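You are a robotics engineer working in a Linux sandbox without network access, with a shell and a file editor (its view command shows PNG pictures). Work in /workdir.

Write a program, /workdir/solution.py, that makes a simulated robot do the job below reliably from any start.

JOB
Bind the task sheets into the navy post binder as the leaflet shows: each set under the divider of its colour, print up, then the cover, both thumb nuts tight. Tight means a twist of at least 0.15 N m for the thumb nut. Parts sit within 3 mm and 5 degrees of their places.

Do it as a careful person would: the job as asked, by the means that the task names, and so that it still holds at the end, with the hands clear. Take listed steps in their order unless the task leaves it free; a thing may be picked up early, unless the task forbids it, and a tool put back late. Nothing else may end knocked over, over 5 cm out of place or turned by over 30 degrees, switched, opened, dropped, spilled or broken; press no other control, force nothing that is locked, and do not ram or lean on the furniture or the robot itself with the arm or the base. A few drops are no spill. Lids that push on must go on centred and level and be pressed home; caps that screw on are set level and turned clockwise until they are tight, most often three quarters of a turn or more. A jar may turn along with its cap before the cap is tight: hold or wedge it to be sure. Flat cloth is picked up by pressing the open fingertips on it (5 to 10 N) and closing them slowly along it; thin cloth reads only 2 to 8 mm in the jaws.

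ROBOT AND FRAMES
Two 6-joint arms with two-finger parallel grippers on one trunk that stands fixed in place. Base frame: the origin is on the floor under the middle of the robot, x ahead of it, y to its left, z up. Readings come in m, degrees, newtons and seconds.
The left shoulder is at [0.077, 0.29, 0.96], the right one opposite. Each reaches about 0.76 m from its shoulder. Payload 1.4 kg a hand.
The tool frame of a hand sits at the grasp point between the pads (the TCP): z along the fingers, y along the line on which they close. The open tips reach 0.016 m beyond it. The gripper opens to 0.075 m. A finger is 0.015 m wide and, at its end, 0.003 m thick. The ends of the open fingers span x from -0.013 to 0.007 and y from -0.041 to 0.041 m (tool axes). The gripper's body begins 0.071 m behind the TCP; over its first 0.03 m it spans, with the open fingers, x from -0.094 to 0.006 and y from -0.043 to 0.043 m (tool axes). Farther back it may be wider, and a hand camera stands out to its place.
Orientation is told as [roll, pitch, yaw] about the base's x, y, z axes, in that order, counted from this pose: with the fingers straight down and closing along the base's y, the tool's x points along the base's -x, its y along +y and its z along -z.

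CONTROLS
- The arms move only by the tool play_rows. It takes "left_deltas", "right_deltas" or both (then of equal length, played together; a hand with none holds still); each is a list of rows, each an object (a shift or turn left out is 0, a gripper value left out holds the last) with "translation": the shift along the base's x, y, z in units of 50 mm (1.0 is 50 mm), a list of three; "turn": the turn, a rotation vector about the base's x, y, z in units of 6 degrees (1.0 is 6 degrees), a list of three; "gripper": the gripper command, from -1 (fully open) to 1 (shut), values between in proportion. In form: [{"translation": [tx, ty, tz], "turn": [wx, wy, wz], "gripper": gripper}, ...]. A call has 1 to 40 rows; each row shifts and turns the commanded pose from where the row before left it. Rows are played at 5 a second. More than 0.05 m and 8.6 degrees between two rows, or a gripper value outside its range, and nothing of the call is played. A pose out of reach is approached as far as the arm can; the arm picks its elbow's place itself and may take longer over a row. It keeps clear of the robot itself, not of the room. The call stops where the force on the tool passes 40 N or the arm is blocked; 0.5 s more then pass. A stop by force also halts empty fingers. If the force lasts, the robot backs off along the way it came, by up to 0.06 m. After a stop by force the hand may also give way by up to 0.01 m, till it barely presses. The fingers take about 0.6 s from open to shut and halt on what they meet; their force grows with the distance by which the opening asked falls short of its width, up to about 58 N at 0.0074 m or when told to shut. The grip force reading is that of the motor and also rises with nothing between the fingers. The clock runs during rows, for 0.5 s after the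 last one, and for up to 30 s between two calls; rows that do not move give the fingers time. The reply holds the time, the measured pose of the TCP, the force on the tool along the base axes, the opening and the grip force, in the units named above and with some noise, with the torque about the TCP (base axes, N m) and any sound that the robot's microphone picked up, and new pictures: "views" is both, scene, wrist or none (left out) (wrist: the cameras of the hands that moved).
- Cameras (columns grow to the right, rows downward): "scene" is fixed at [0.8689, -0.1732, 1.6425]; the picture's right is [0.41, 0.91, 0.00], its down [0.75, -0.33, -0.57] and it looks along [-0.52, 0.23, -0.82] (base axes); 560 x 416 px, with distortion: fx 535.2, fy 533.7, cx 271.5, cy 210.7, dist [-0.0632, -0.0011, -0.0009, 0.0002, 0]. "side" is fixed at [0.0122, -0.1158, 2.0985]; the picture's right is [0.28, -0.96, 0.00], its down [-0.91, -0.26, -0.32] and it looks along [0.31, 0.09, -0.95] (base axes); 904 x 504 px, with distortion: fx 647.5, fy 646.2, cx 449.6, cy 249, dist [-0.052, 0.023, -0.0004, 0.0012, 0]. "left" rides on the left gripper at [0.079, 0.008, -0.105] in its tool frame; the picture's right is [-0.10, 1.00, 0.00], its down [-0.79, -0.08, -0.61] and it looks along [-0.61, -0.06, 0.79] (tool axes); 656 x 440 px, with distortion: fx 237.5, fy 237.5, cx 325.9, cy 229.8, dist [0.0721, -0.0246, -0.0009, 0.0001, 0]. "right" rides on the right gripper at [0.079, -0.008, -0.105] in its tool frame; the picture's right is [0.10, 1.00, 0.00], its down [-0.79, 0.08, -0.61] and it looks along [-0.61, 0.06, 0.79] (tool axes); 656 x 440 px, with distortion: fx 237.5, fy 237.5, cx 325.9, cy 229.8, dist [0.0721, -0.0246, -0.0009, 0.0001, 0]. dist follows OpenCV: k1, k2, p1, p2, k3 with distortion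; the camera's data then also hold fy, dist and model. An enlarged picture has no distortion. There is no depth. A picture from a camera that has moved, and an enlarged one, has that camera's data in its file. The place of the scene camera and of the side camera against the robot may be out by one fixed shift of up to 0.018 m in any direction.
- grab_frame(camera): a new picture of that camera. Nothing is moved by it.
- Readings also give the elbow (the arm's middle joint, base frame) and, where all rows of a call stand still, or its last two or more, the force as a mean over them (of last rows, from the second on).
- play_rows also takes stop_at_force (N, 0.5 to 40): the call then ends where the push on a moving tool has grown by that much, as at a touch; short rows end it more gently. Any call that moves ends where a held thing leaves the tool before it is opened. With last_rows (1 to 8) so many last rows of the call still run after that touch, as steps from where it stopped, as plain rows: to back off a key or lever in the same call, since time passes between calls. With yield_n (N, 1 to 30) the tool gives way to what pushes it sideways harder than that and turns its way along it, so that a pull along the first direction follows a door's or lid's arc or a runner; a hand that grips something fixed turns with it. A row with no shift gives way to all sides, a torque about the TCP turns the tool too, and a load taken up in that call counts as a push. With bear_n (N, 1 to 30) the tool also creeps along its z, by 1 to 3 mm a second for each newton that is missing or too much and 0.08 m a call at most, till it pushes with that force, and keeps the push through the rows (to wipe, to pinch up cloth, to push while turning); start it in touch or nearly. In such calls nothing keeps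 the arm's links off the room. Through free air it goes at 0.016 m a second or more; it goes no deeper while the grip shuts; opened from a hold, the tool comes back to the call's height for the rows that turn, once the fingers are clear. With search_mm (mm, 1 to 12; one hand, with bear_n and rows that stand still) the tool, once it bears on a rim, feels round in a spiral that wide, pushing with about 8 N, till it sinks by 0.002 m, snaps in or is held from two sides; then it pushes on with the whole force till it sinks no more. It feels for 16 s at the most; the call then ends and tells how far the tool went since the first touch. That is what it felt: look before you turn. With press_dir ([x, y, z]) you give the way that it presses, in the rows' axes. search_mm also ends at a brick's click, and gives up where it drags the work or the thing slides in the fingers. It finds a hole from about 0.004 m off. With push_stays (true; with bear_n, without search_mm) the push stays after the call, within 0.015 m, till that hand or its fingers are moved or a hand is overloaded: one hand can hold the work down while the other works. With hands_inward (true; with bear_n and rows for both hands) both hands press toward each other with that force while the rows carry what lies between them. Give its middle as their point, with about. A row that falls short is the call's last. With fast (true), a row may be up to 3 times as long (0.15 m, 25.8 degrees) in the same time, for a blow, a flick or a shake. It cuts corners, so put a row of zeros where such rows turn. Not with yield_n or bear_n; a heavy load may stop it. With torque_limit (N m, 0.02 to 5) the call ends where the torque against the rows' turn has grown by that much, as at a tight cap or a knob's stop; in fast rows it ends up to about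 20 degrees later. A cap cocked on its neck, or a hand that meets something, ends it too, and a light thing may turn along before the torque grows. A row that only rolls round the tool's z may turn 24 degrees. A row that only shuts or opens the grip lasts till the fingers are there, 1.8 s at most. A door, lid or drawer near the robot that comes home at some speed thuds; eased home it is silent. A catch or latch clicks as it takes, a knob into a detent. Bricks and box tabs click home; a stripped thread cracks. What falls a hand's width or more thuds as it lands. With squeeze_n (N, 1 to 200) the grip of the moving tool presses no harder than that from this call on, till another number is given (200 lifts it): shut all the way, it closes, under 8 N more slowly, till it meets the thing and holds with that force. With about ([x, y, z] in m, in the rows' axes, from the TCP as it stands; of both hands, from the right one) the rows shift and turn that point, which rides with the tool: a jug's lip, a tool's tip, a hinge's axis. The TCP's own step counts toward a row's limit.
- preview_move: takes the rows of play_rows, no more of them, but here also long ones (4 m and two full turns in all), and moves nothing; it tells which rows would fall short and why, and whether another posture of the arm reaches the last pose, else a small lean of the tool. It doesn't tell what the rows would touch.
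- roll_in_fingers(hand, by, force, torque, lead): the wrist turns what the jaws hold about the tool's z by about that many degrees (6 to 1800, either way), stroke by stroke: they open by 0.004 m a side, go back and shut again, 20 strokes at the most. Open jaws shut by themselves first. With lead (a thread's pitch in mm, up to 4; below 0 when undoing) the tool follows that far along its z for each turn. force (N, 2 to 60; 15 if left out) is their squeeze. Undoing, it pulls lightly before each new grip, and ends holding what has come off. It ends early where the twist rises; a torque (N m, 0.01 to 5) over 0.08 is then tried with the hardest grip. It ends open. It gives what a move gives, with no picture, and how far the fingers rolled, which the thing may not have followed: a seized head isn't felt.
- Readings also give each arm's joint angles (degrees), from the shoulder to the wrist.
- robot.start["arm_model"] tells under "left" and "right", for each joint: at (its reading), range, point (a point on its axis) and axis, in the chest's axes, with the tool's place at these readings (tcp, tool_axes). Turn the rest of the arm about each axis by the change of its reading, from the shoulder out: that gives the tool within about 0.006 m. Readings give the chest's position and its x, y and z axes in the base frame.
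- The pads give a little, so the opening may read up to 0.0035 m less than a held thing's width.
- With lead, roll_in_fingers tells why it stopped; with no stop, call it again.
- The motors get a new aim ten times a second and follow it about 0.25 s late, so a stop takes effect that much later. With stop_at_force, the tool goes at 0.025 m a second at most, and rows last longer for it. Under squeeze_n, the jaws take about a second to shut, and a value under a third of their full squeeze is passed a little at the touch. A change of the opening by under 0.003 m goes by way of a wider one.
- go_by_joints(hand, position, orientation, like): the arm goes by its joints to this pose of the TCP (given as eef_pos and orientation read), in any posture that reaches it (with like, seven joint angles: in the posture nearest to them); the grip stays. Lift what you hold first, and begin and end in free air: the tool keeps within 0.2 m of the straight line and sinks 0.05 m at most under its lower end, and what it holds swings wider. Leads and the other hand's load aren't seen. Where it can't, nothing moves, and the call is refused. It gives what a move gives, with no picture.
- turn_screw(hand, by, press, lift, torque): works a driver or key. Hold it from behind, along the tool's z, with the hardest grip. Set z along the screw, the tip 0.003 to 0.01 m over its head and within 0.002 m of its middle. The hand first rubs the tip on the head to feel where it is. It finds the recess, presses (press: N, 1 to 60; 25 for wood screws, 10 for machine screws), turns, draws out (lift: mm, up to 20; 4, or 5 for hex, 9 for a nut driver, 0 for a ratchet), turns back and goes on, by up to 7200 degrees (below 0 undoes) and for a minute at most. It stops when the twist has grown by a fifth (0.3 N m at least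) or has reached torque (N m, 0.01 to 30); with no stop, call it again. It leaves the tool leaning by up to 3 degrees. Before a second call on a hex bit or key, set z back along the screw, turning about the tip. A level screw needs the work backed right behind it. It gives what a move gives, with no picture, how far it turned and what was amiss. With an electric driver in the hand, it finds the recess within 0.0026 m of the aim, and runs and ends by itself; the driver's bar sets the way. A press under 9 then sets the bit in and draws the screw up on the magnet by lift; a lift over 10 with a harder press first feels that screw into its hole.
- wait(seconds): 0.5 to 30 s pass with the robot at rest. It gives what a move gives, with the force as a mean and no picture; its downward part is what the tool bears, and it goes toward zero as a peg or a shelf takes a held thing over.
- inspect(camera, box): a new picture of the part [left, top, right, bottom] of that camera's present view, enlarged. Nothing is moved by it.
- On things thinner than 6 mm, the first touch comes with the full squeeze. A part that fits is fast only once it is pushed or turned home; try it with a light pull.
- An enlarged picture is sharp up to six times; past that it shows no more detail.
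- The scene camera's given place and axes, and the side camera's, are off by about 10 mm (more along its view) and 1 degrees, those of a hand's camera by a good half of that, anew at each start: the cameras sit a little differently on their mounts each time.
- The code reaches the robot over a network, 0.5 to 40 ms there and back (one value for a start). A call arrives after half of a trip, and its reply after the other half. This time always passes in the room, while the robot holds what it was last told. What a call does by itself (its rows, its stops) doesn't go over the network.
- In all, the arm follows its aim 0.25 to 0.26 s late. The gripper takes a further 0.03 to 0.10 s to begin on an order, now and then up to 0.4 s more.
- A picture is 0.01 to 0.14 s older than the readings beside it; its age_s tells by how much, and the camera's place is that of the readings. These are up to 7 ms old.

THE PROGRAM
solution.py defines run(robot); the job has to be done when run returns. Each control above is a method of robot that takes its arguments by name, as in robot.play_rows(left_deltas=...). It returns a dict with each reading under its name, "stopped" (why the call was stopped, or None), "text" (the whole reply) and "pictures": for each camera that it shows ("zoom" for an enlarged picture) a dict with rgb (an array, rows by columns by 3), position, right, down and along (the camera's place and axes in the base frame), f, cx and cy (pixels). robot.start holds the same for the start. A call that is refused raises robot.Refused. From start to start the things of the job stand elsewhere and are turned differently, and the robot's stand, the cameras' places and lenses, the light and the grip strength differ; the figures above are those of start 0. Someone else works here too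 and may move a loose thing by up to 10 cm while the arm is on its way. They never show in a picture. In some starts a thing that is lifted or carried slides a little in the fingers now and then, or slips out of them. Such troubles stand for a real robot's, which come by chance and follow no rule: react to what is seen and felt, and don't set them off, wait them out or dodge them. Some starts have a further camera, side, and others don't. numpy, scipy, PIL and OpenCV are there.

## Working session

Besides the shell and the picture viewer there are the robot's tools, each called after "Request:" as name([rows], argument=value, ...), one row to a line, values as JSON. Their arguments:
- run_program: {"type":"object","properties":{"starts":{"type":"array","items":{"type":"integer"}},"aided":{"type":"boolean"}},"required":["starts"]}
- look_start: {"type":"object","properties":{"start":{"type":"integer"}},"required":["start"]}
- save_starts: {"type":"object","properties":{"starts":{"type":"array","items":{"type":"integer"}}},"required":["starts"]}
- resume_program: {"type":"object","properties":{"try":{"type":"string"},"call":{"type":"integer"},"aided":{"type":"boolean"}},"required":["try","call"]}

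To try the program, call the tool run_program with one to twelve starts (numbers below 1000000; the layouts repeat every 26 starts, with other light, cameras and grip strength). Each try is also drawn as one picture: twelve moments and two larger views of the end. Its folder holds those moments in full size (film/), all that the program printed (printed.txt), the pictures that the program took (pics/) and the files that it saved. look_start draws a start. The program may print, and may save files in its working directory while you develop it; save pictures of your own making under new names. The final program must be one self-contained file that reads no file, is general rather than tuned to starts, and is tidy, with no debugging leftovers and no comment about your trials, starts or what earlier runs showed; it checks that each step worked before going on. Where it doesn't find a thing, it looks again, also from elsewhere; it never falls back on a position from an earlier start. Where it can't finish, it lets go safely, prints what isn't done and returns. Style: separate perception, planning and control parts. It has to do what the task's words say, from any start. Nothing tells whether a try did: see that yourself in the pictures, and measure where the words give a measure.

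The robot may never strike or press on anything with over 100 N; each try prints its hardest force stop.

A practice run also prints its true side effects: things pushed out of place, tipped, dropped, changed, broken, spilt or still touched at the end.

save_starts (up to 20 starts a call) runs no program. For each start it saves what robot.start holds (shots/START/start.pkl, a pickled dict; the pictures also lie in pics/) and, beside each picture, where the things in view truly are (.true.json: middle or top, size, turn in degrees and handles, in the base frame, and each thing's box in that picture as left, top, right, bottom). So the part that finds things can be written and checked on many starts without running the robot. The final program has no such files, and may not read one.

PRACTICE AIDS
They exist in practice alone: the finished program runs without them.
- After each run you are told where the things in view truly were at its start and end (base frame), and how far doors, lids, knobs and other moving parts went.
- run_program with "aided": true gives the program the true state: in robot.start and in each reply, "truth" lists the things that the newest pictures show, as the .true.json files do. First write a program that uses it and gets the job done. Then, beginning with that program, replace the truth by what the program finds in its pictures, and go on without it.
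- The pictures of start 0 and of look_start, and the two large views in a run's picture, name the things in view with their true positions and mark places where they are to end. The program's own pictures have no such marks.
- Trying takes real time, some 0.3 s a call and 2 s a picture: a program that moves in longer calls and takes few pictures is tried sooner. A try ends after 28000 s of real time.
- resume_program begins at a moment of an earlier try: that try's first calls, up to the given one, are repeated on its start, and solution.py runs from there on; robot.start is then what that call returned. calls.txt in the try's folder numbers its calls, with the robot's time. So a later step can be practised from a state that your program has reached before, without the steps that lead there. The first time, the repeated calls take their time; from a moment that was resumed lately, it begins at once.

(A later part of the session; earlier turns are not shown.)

View /tmp/s229.png

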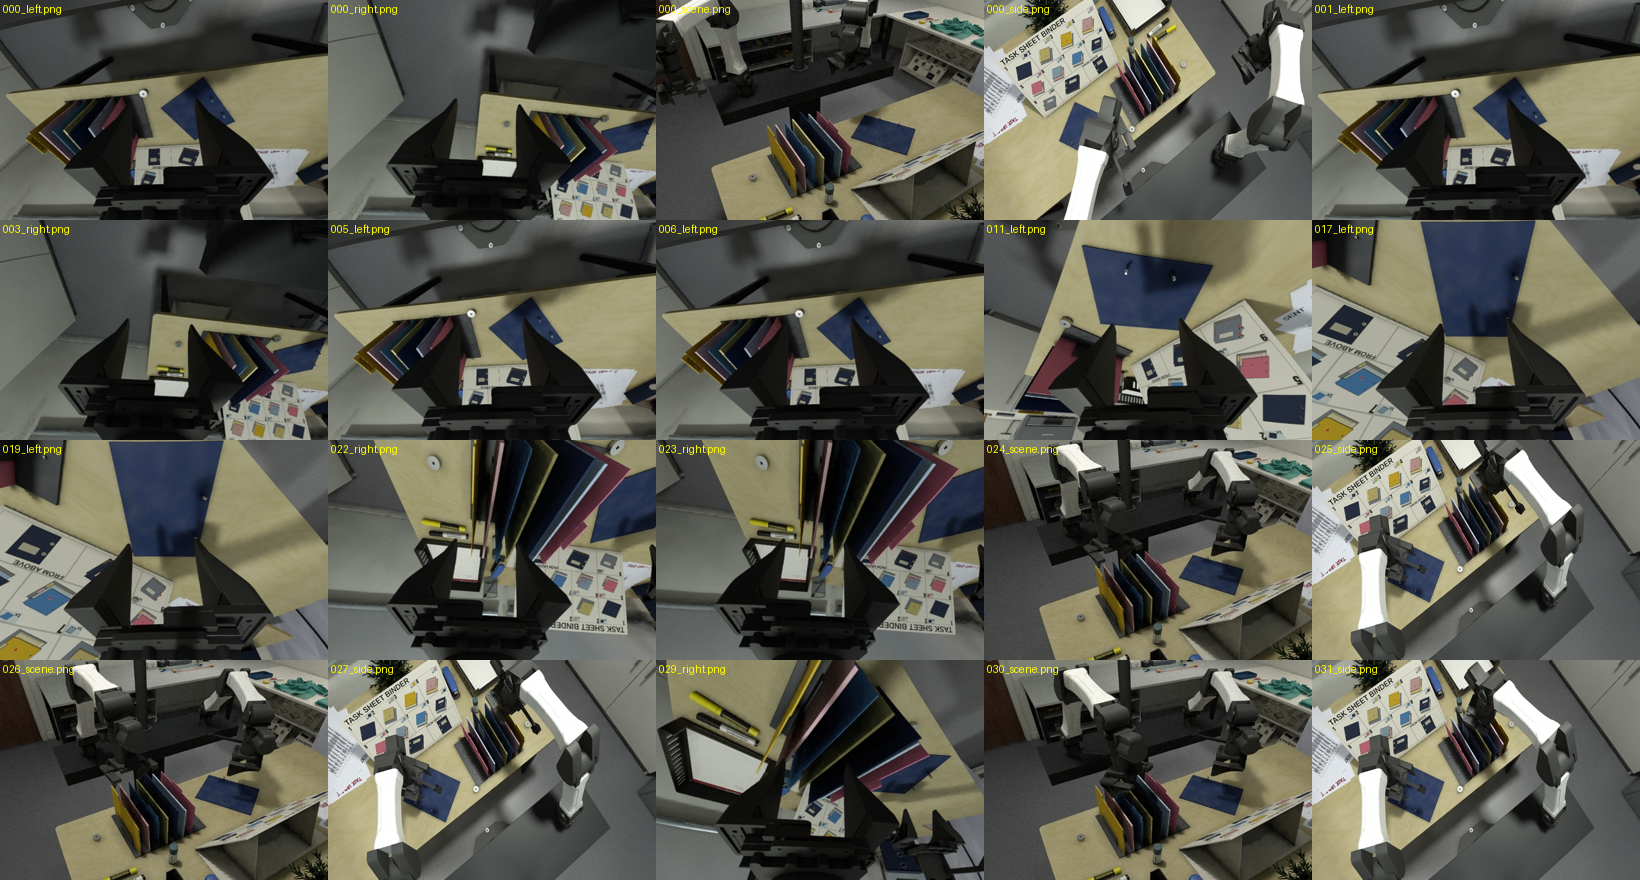

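View /tmp/ends.png

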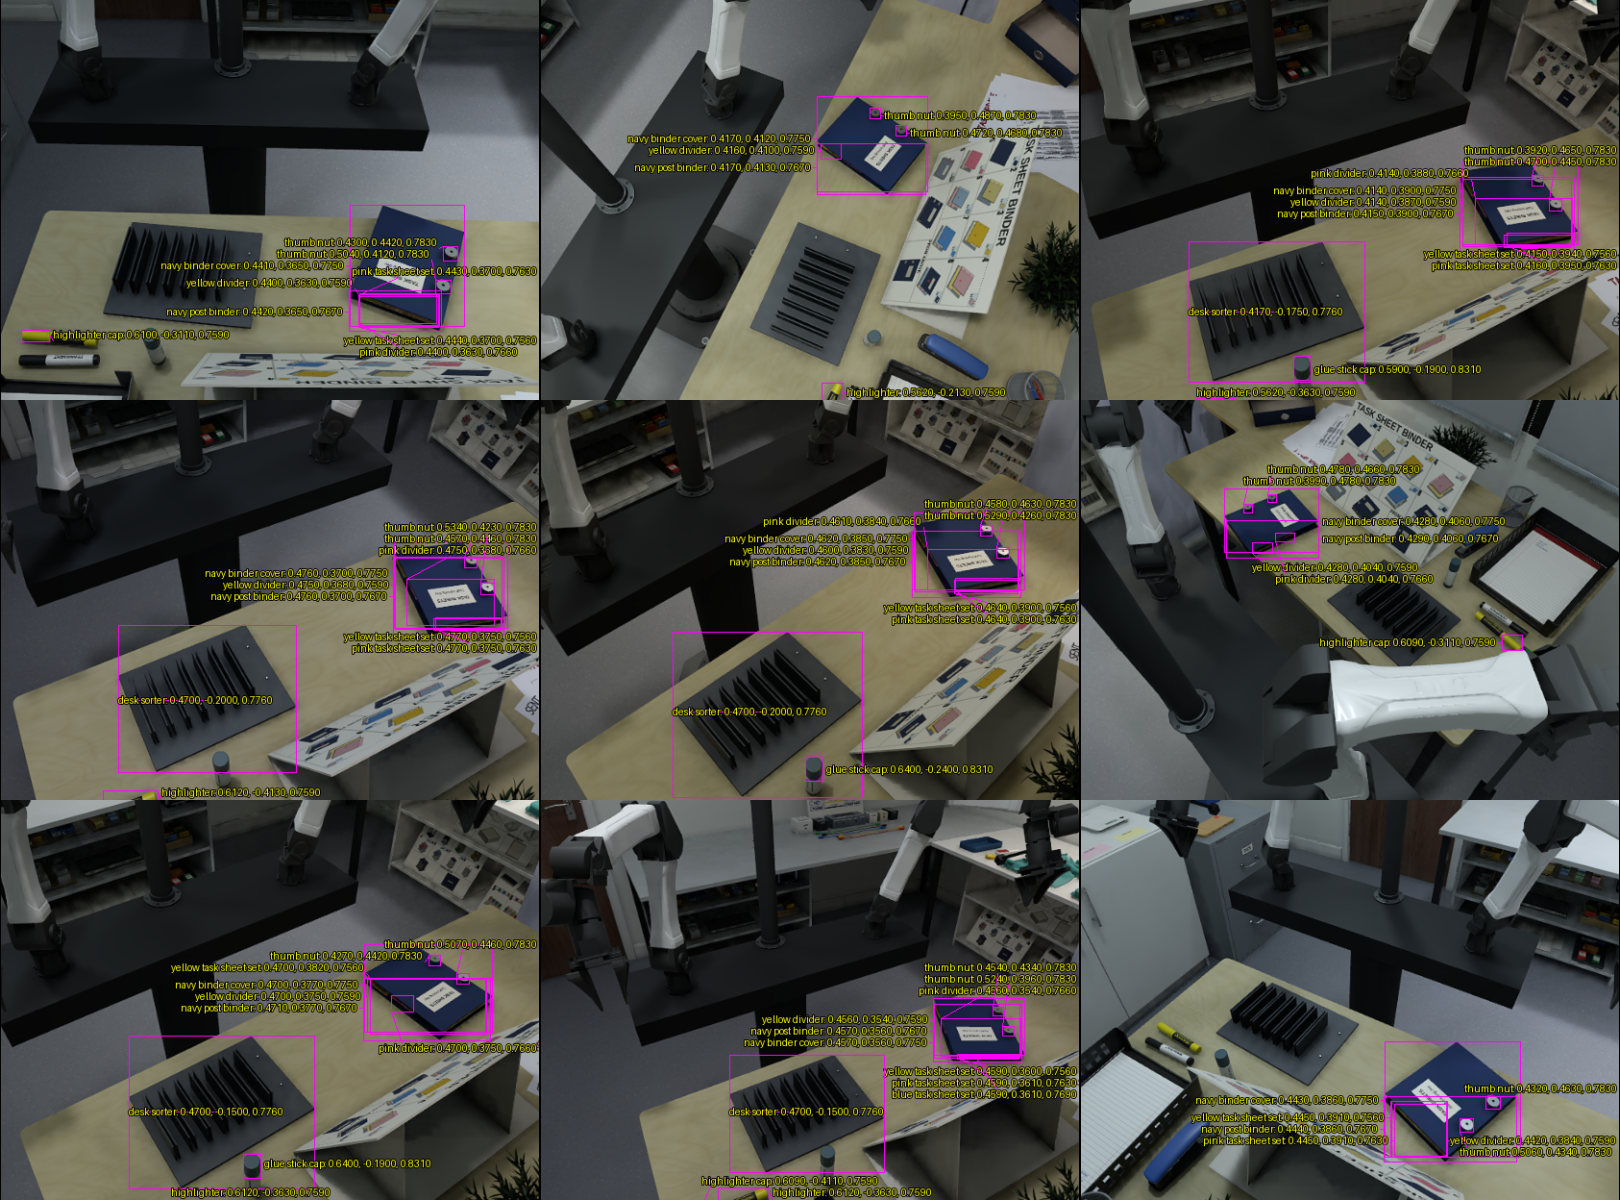

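```bash
cd /workdir; grep -n "is not to be found" solution.py; grep -n "def survey" -A30 solution.py; grep -n "def locate" -A32 solution.py;  grep -n "def look_at" -A22 solution.py; grep -n "def slots" -A14 solution.py; grep -n "def hint" -A14 solution.py; grep -n "def settle_on" -A8 solution.py; cut -c1-110 runs/054_start229/calls.txt | sed -n '20,66p'; sed -n 1,70p runs/054_start224/calls.txt | cut -c1-90 | tail -50
```

```text
2459:        raise Trouble(f"the {name} is not to be found")
2752:            raise Trouble(f"the {sheet.name} is not to be found")
2468:    def survey(self):
2469-        scene, eyes = self.scene, self.eyes
2470-        for hand in HANDS:
2471-            eyes.fingers(hand)
2472-        self.find(self.left, "sorter")
2473-        scene.clutter = scene.pose("sorter")[1, 3] + 0.04
2474-        self.find(self.left, "binder")
2475-        spans = []
2476-        for yaw in (-40, 40):
2477-            self.look_at(self.left, (scene.pose("binder") @ PLATE_MIDDLE)[:3, 3], yaws=(yaw, yaw / 2, 0))
2478-            pictures = eyes.look("left", eyes.round_posts(0.02))
2479-            if not eyes.binder("left", pictures):
2480-                raise Trouble("the binder is not where it was")
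2481-            eyes.sorter("left", pictures[:1])
2482-            spans.append(eyes.desk("left", pictures[0]))
2483-            fronts, backs = ([span[i] for span in spans if span[i] is not None] for i in (0, 1))
2484-            scene.front = max(fronts, default=scene.pose("sorter")[0, 3] + SORTER_BASE[0][0] - 0.03)
2485-            scene.back = min(backs, default=scene.pose("sorter")[0, 3] + SORTER_BASE[1][0] + 0.03)
2486-            list(eyes.find_nuts("left", pictures[0], tries=2))
2487-        eyes.fingers("left")
2488-        self.check_slots()
2489-        eyes.fingers("right")
2490-
2491-    def check_slots(self):
2492-        """Measure the sorter with the right camera until two views in a row bear out which sheet is where."""
2493-        scene, eyes, agreed = self.scene, self.eyes, 0
2494-        for yaw in (0, 40, -20, 20, 0, 40):
2495-            self.look_at(self.right, scene.pose("sorter")[:3, 3] + [0, -0.05, 0.1], yaws=(yaw, yaw / 2, 0))
2496-            pictures = eyes.look("right")
2497-            if eyes.slots("right", pictures[0], scene.pose("sorter")) == scene.slots and eyes.sorter("right", pictures):
2498-                agreed += 1
2437:    def look_at(self, hand, point, **options):
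2438-        """Bring a hand's camera to bear on a point, and tell if that could be done."""
2439-        for joints in itertools.islice(viewpoints(self.scene, hand.name, point, **options), 3):
2440-            try:
2441-                path = hand.room().route(joints)
2442-            except Trouble:
2443-                continue
2444-            hand.travel(joints, path)
2445-            return True
2446-        return False
2447-
2448-    def find(self, hand, name):
2449-        """Look for the sorter or the binder: from here, where the fixed cameras see it, then along the desk."""
2450-        see = self.eyes.find_sorter if name == "sorter" else self.eyes.find_binder
2451-        if see(hand.name):
2452-            return
2453-        side = 1 if hand is self.left else -1
2454-        for yaw, y in ((0, 0.2), (30, 0.4), (-30, 0.0), (15, 0.3)):
2455-            hint = self.eyes.hint(name)
2456-            point = np.array([0.42, side * y, DESK_Z]) if hint is None else hint
2457-            if self.look_at(hand, point, distance=0.34, yaws=(yaw, yaw / 2, 0, -yaw)) and see(hand.name):
2458-                return
2459-        raise Trouble(f"the {name} is not to be found")
1449:    def slots(self, hand, picture, sorter):
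1450-        """For each sheet's name its slot, with the full sorter at about that pose; empty if the picture won't tell."""
1451-        screen = self.screen(hand, ["sorter", *SHEET_NAMED])
1452-        score, slots = tell_slots(picture, screen, inverse(self.place_of(hand)) @ sorter)
1453-        return slots if score > 0.25 else {}
1454-
1455-    def find_sorter(self, hand):
1456-        """Find the sorter and, unless that is known, which sheet is in which of its slots."""
1457-        pictures, scene, known = self.look(hand), self.scene, self.scene.slots
1458-        score, pose = self.spot(hand, "sorter", pictures[0])[0]
1459-        if not known:
1460-            scene.slots = self.slots(hand, pictures[0], pose)
1461-            score, pose = self.spot(hand, "sorter", pictures[0])[0]
1462-        if scene.slots and score > 0.3:
1463-            self.settle_on(hand, "sorter", pose)
1437:    def hint(self, name):
1438-        """Where the fixed cameras see the middle of the sorter, the binder or a fallen sheet, or None."""
1439-        score, pose = max((self.spot(camera, name, self.look(camera)[0])[0] for camera in self.fixed),
1440-                          key=lambda pair: pair[0])
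1441-        return pose[:3, 3] if score > (0.12 if name in SHEET_NAMED else 0.25) else None
1442-
1443-    def settle_on(self, hand, name, pose):
1444-        """Start a thing afresh at a pose that a hand's camera has just seen roughly."""
1445-        seen = inverse(self.place_of(hand)) @ pose
1446-        self.belief.place(name, pose, lying(0.05, 15 * DEG))
1447-        self.belief.observe(name, f"{hand} camera", seen, np.diag(spread(0.012, 5 * DEG) ** -2.0))
1448-
1449-    def slots(self, hand, picture, sorter):
1450-        """For each sheet's name its slot, with the full sorter at about that pose; empty if the picture won't tell."""
1451-        screen = self.screen(hand, ["sorter", *SHEET_NAMED])
1443:    def settle_on(self, hand, name, pose):
1444-        """Start a thing afresh at a pose that a hand's camera has just seen roughly."""
1445-        seen = inverse(self.place_of(hand)) @ pose
1446-        self.belief.place(name, pose, lying(0.05, 15 * DEG))
1447-        self.belief.observe(name, f"{hand} camera", seen, np.diag(spread(0.012, 5 * DEG) ** -2.0))
1448-
1449-    def slots(self, hand, picture, sorter):
1450-        """For each sheet's name its slot, with the full sorter at about that pose; empty if the picture won't tell."""
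1451-        screen = self.screen(hand, ["sorter", *SHEET_NAMED])
20 21.6 s grab_frame
21 25.4 s grab_frame
22 26.6 s grab_frame
23 28.2 s grab_frame
24 29.4 s grab_frame
25 32.8 s play_rows
26 32.8 s grab_frame
27 36.6 s grab_frame
28 37.9 s grab_frame
29 42.5 s play_rows
30 42.5 s grab_frame
31 46.3 s grab_frame
32 47.5 s grab_frame
33 49.7 s play_rows
34 49.8 s grab_frame
35 53.9 s grab_frame
36 54.0 s inspect
37 54.0 s grab_frame
38 54.1 s inspect
39 54.1 s grab_frame
40 57.7 s grab_frame
41 58.7 s grab_frame
42 60.3 s grab_frame
43 61.5 s grab_frame
44 63.1 s grab_frame
45 64.3 s grab_frame
46 66.1 s grab_frame
47 67.5 s grab_frame
48 68.9 s grab_frame
49 69.0 s inspect
50 69.0 s grab_frame
51 69.1 s inspect
52 69.1 s grab_frame
53 72.7 s grab_frame
54 73.8 s grab_frame
55 75.6 s grab_frame
56 76.9 s grab_frame
57 78.5 s grab_frame
58 79.7 s grab_frame
59 81.2 s grab_frame
60 82.5 s grab_frame
61 85.1 s play_rows
62 90.6 s play_rows
63 92.5 s play_rows
64 95.9 s play_rows
21 22.3 s grab_frame
22 23.4 s grab_frame
23 24.8 s grab_frame
24 26.0 s grab_frame
25 27.6 s grab_frame
26 28.7 s grab_frame
27 30.3 s grab_frame
28 30.3 s inspect
29 30.4 s grab_frame
30 30.4 s inspect
31 30.5 s grab_frame
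32 34.1 s grab_frame
33 35.0 s inspect
34 35.2 s inspect
35 38.4 s play_rows
36 38.4 s grab_frame
37 38.4 s inspect
38 39.5 s inspect
39 43.0 s play_rows
40 43.0 s grab_frame
41 43.0 s inspect
42 43.9 s grab_frame
43 44.0 s inspect
44 46.8 s play_rows
45 46.8 s grab_frame
46 50.8 s play_rows
47 50.8 s grab_frame
48 52.0 s grab_frame
49 52.0 s inspect
50 55.7 s play_rows
51 59.1 s play_rows
52 66.5 s play_rows
53 66.5 s grab_frame
54 68.6 s play_rows
55 68.6 s grab_frame
56 70.2 s play_rows
57 70.9 s play_rows
58 71.7 s play_rows
59 72.4 s play_rows
60 73.1 s play_rows
61 74.0 s play_rows
62 78.7 s play_rows
63 80.1 s play_rows
64 82.0 s play_rows
65 85.5 s play_rows
66 85.5 s grab_frame
67 87.2 s play_rows
68 87.2 s grab_frame
69 87.3 s inspect
70 88.6 s play_rows
```

```bash
cd /workdir; md5sum solution.py runs/054_start220/solution.py; grep -n "def tighten" -A26 solution.py; grep -n "TWIST\|TORQUE" solution.py | head
```

```text
29413137978dd18160da1e8a109be30e  solution.py
29413137978dd18160da1e8a109be30e  runs/054_start220/solution.py
3042:    def tighten(self, post):
3043-        """Turn a nut stroke by stroke until it is down on the cover and stops a fresh stroke at once."""
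3044-        hand, scene = self.left, self.scene
3045-        name = scene.screwed[post]
3046-        home = scene.pose(name)[:3, 3]
3047-        hand.open(STROKE_OPENING)
3048-
3049-        def tool(angle):
3050-            return shift(*scene.pose(name)[:3, 3]) @ nut_grasp(angle, STROKE_TILT)
3051-
3052-        for _ in range(24):
3053-            angles = nut_stroke(scene, name, shift(*scene.pose(name)[:3, 3]), nut_grasp(0, STROKE_TILT), 200 * DEG)
3054-            angle = np.mean(angles) + wrap(yaw_of(hand.pose @ FINGERS_DOWN) - np.mean(angles))
3055-            if np.linalg.norm((hand.pose - tool(angle))[:3, 3]) < 0.015:
3056-                hand.slide(*map(tool, np.linspace(angle, angles[0], 12)[1:]), speed=0.3)
3057-            else:
3058-                hand.rise(0.03)
3059-                hand.go_to(shift(0, 0, 0.035) @ tool(angles[0]))
3060-                self.see_screwed_nut(post)
3061-                hand.slide(tool(angles[0]))
3062-            self.see_screwed_nut(post)
3063-            hand.settle(tool(angles[0]), within=1.2 * MM)
3064-            if not hand.shut(0.019, 0.026):
3065-                raise Trouble("the fingers missed the thumb nut")
3066-            turned = self.stroke(post, angles, home)
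3067-            if turned is not None and turned < 35 * DEG:
3068-                self.see_screwed_nut(post)
```

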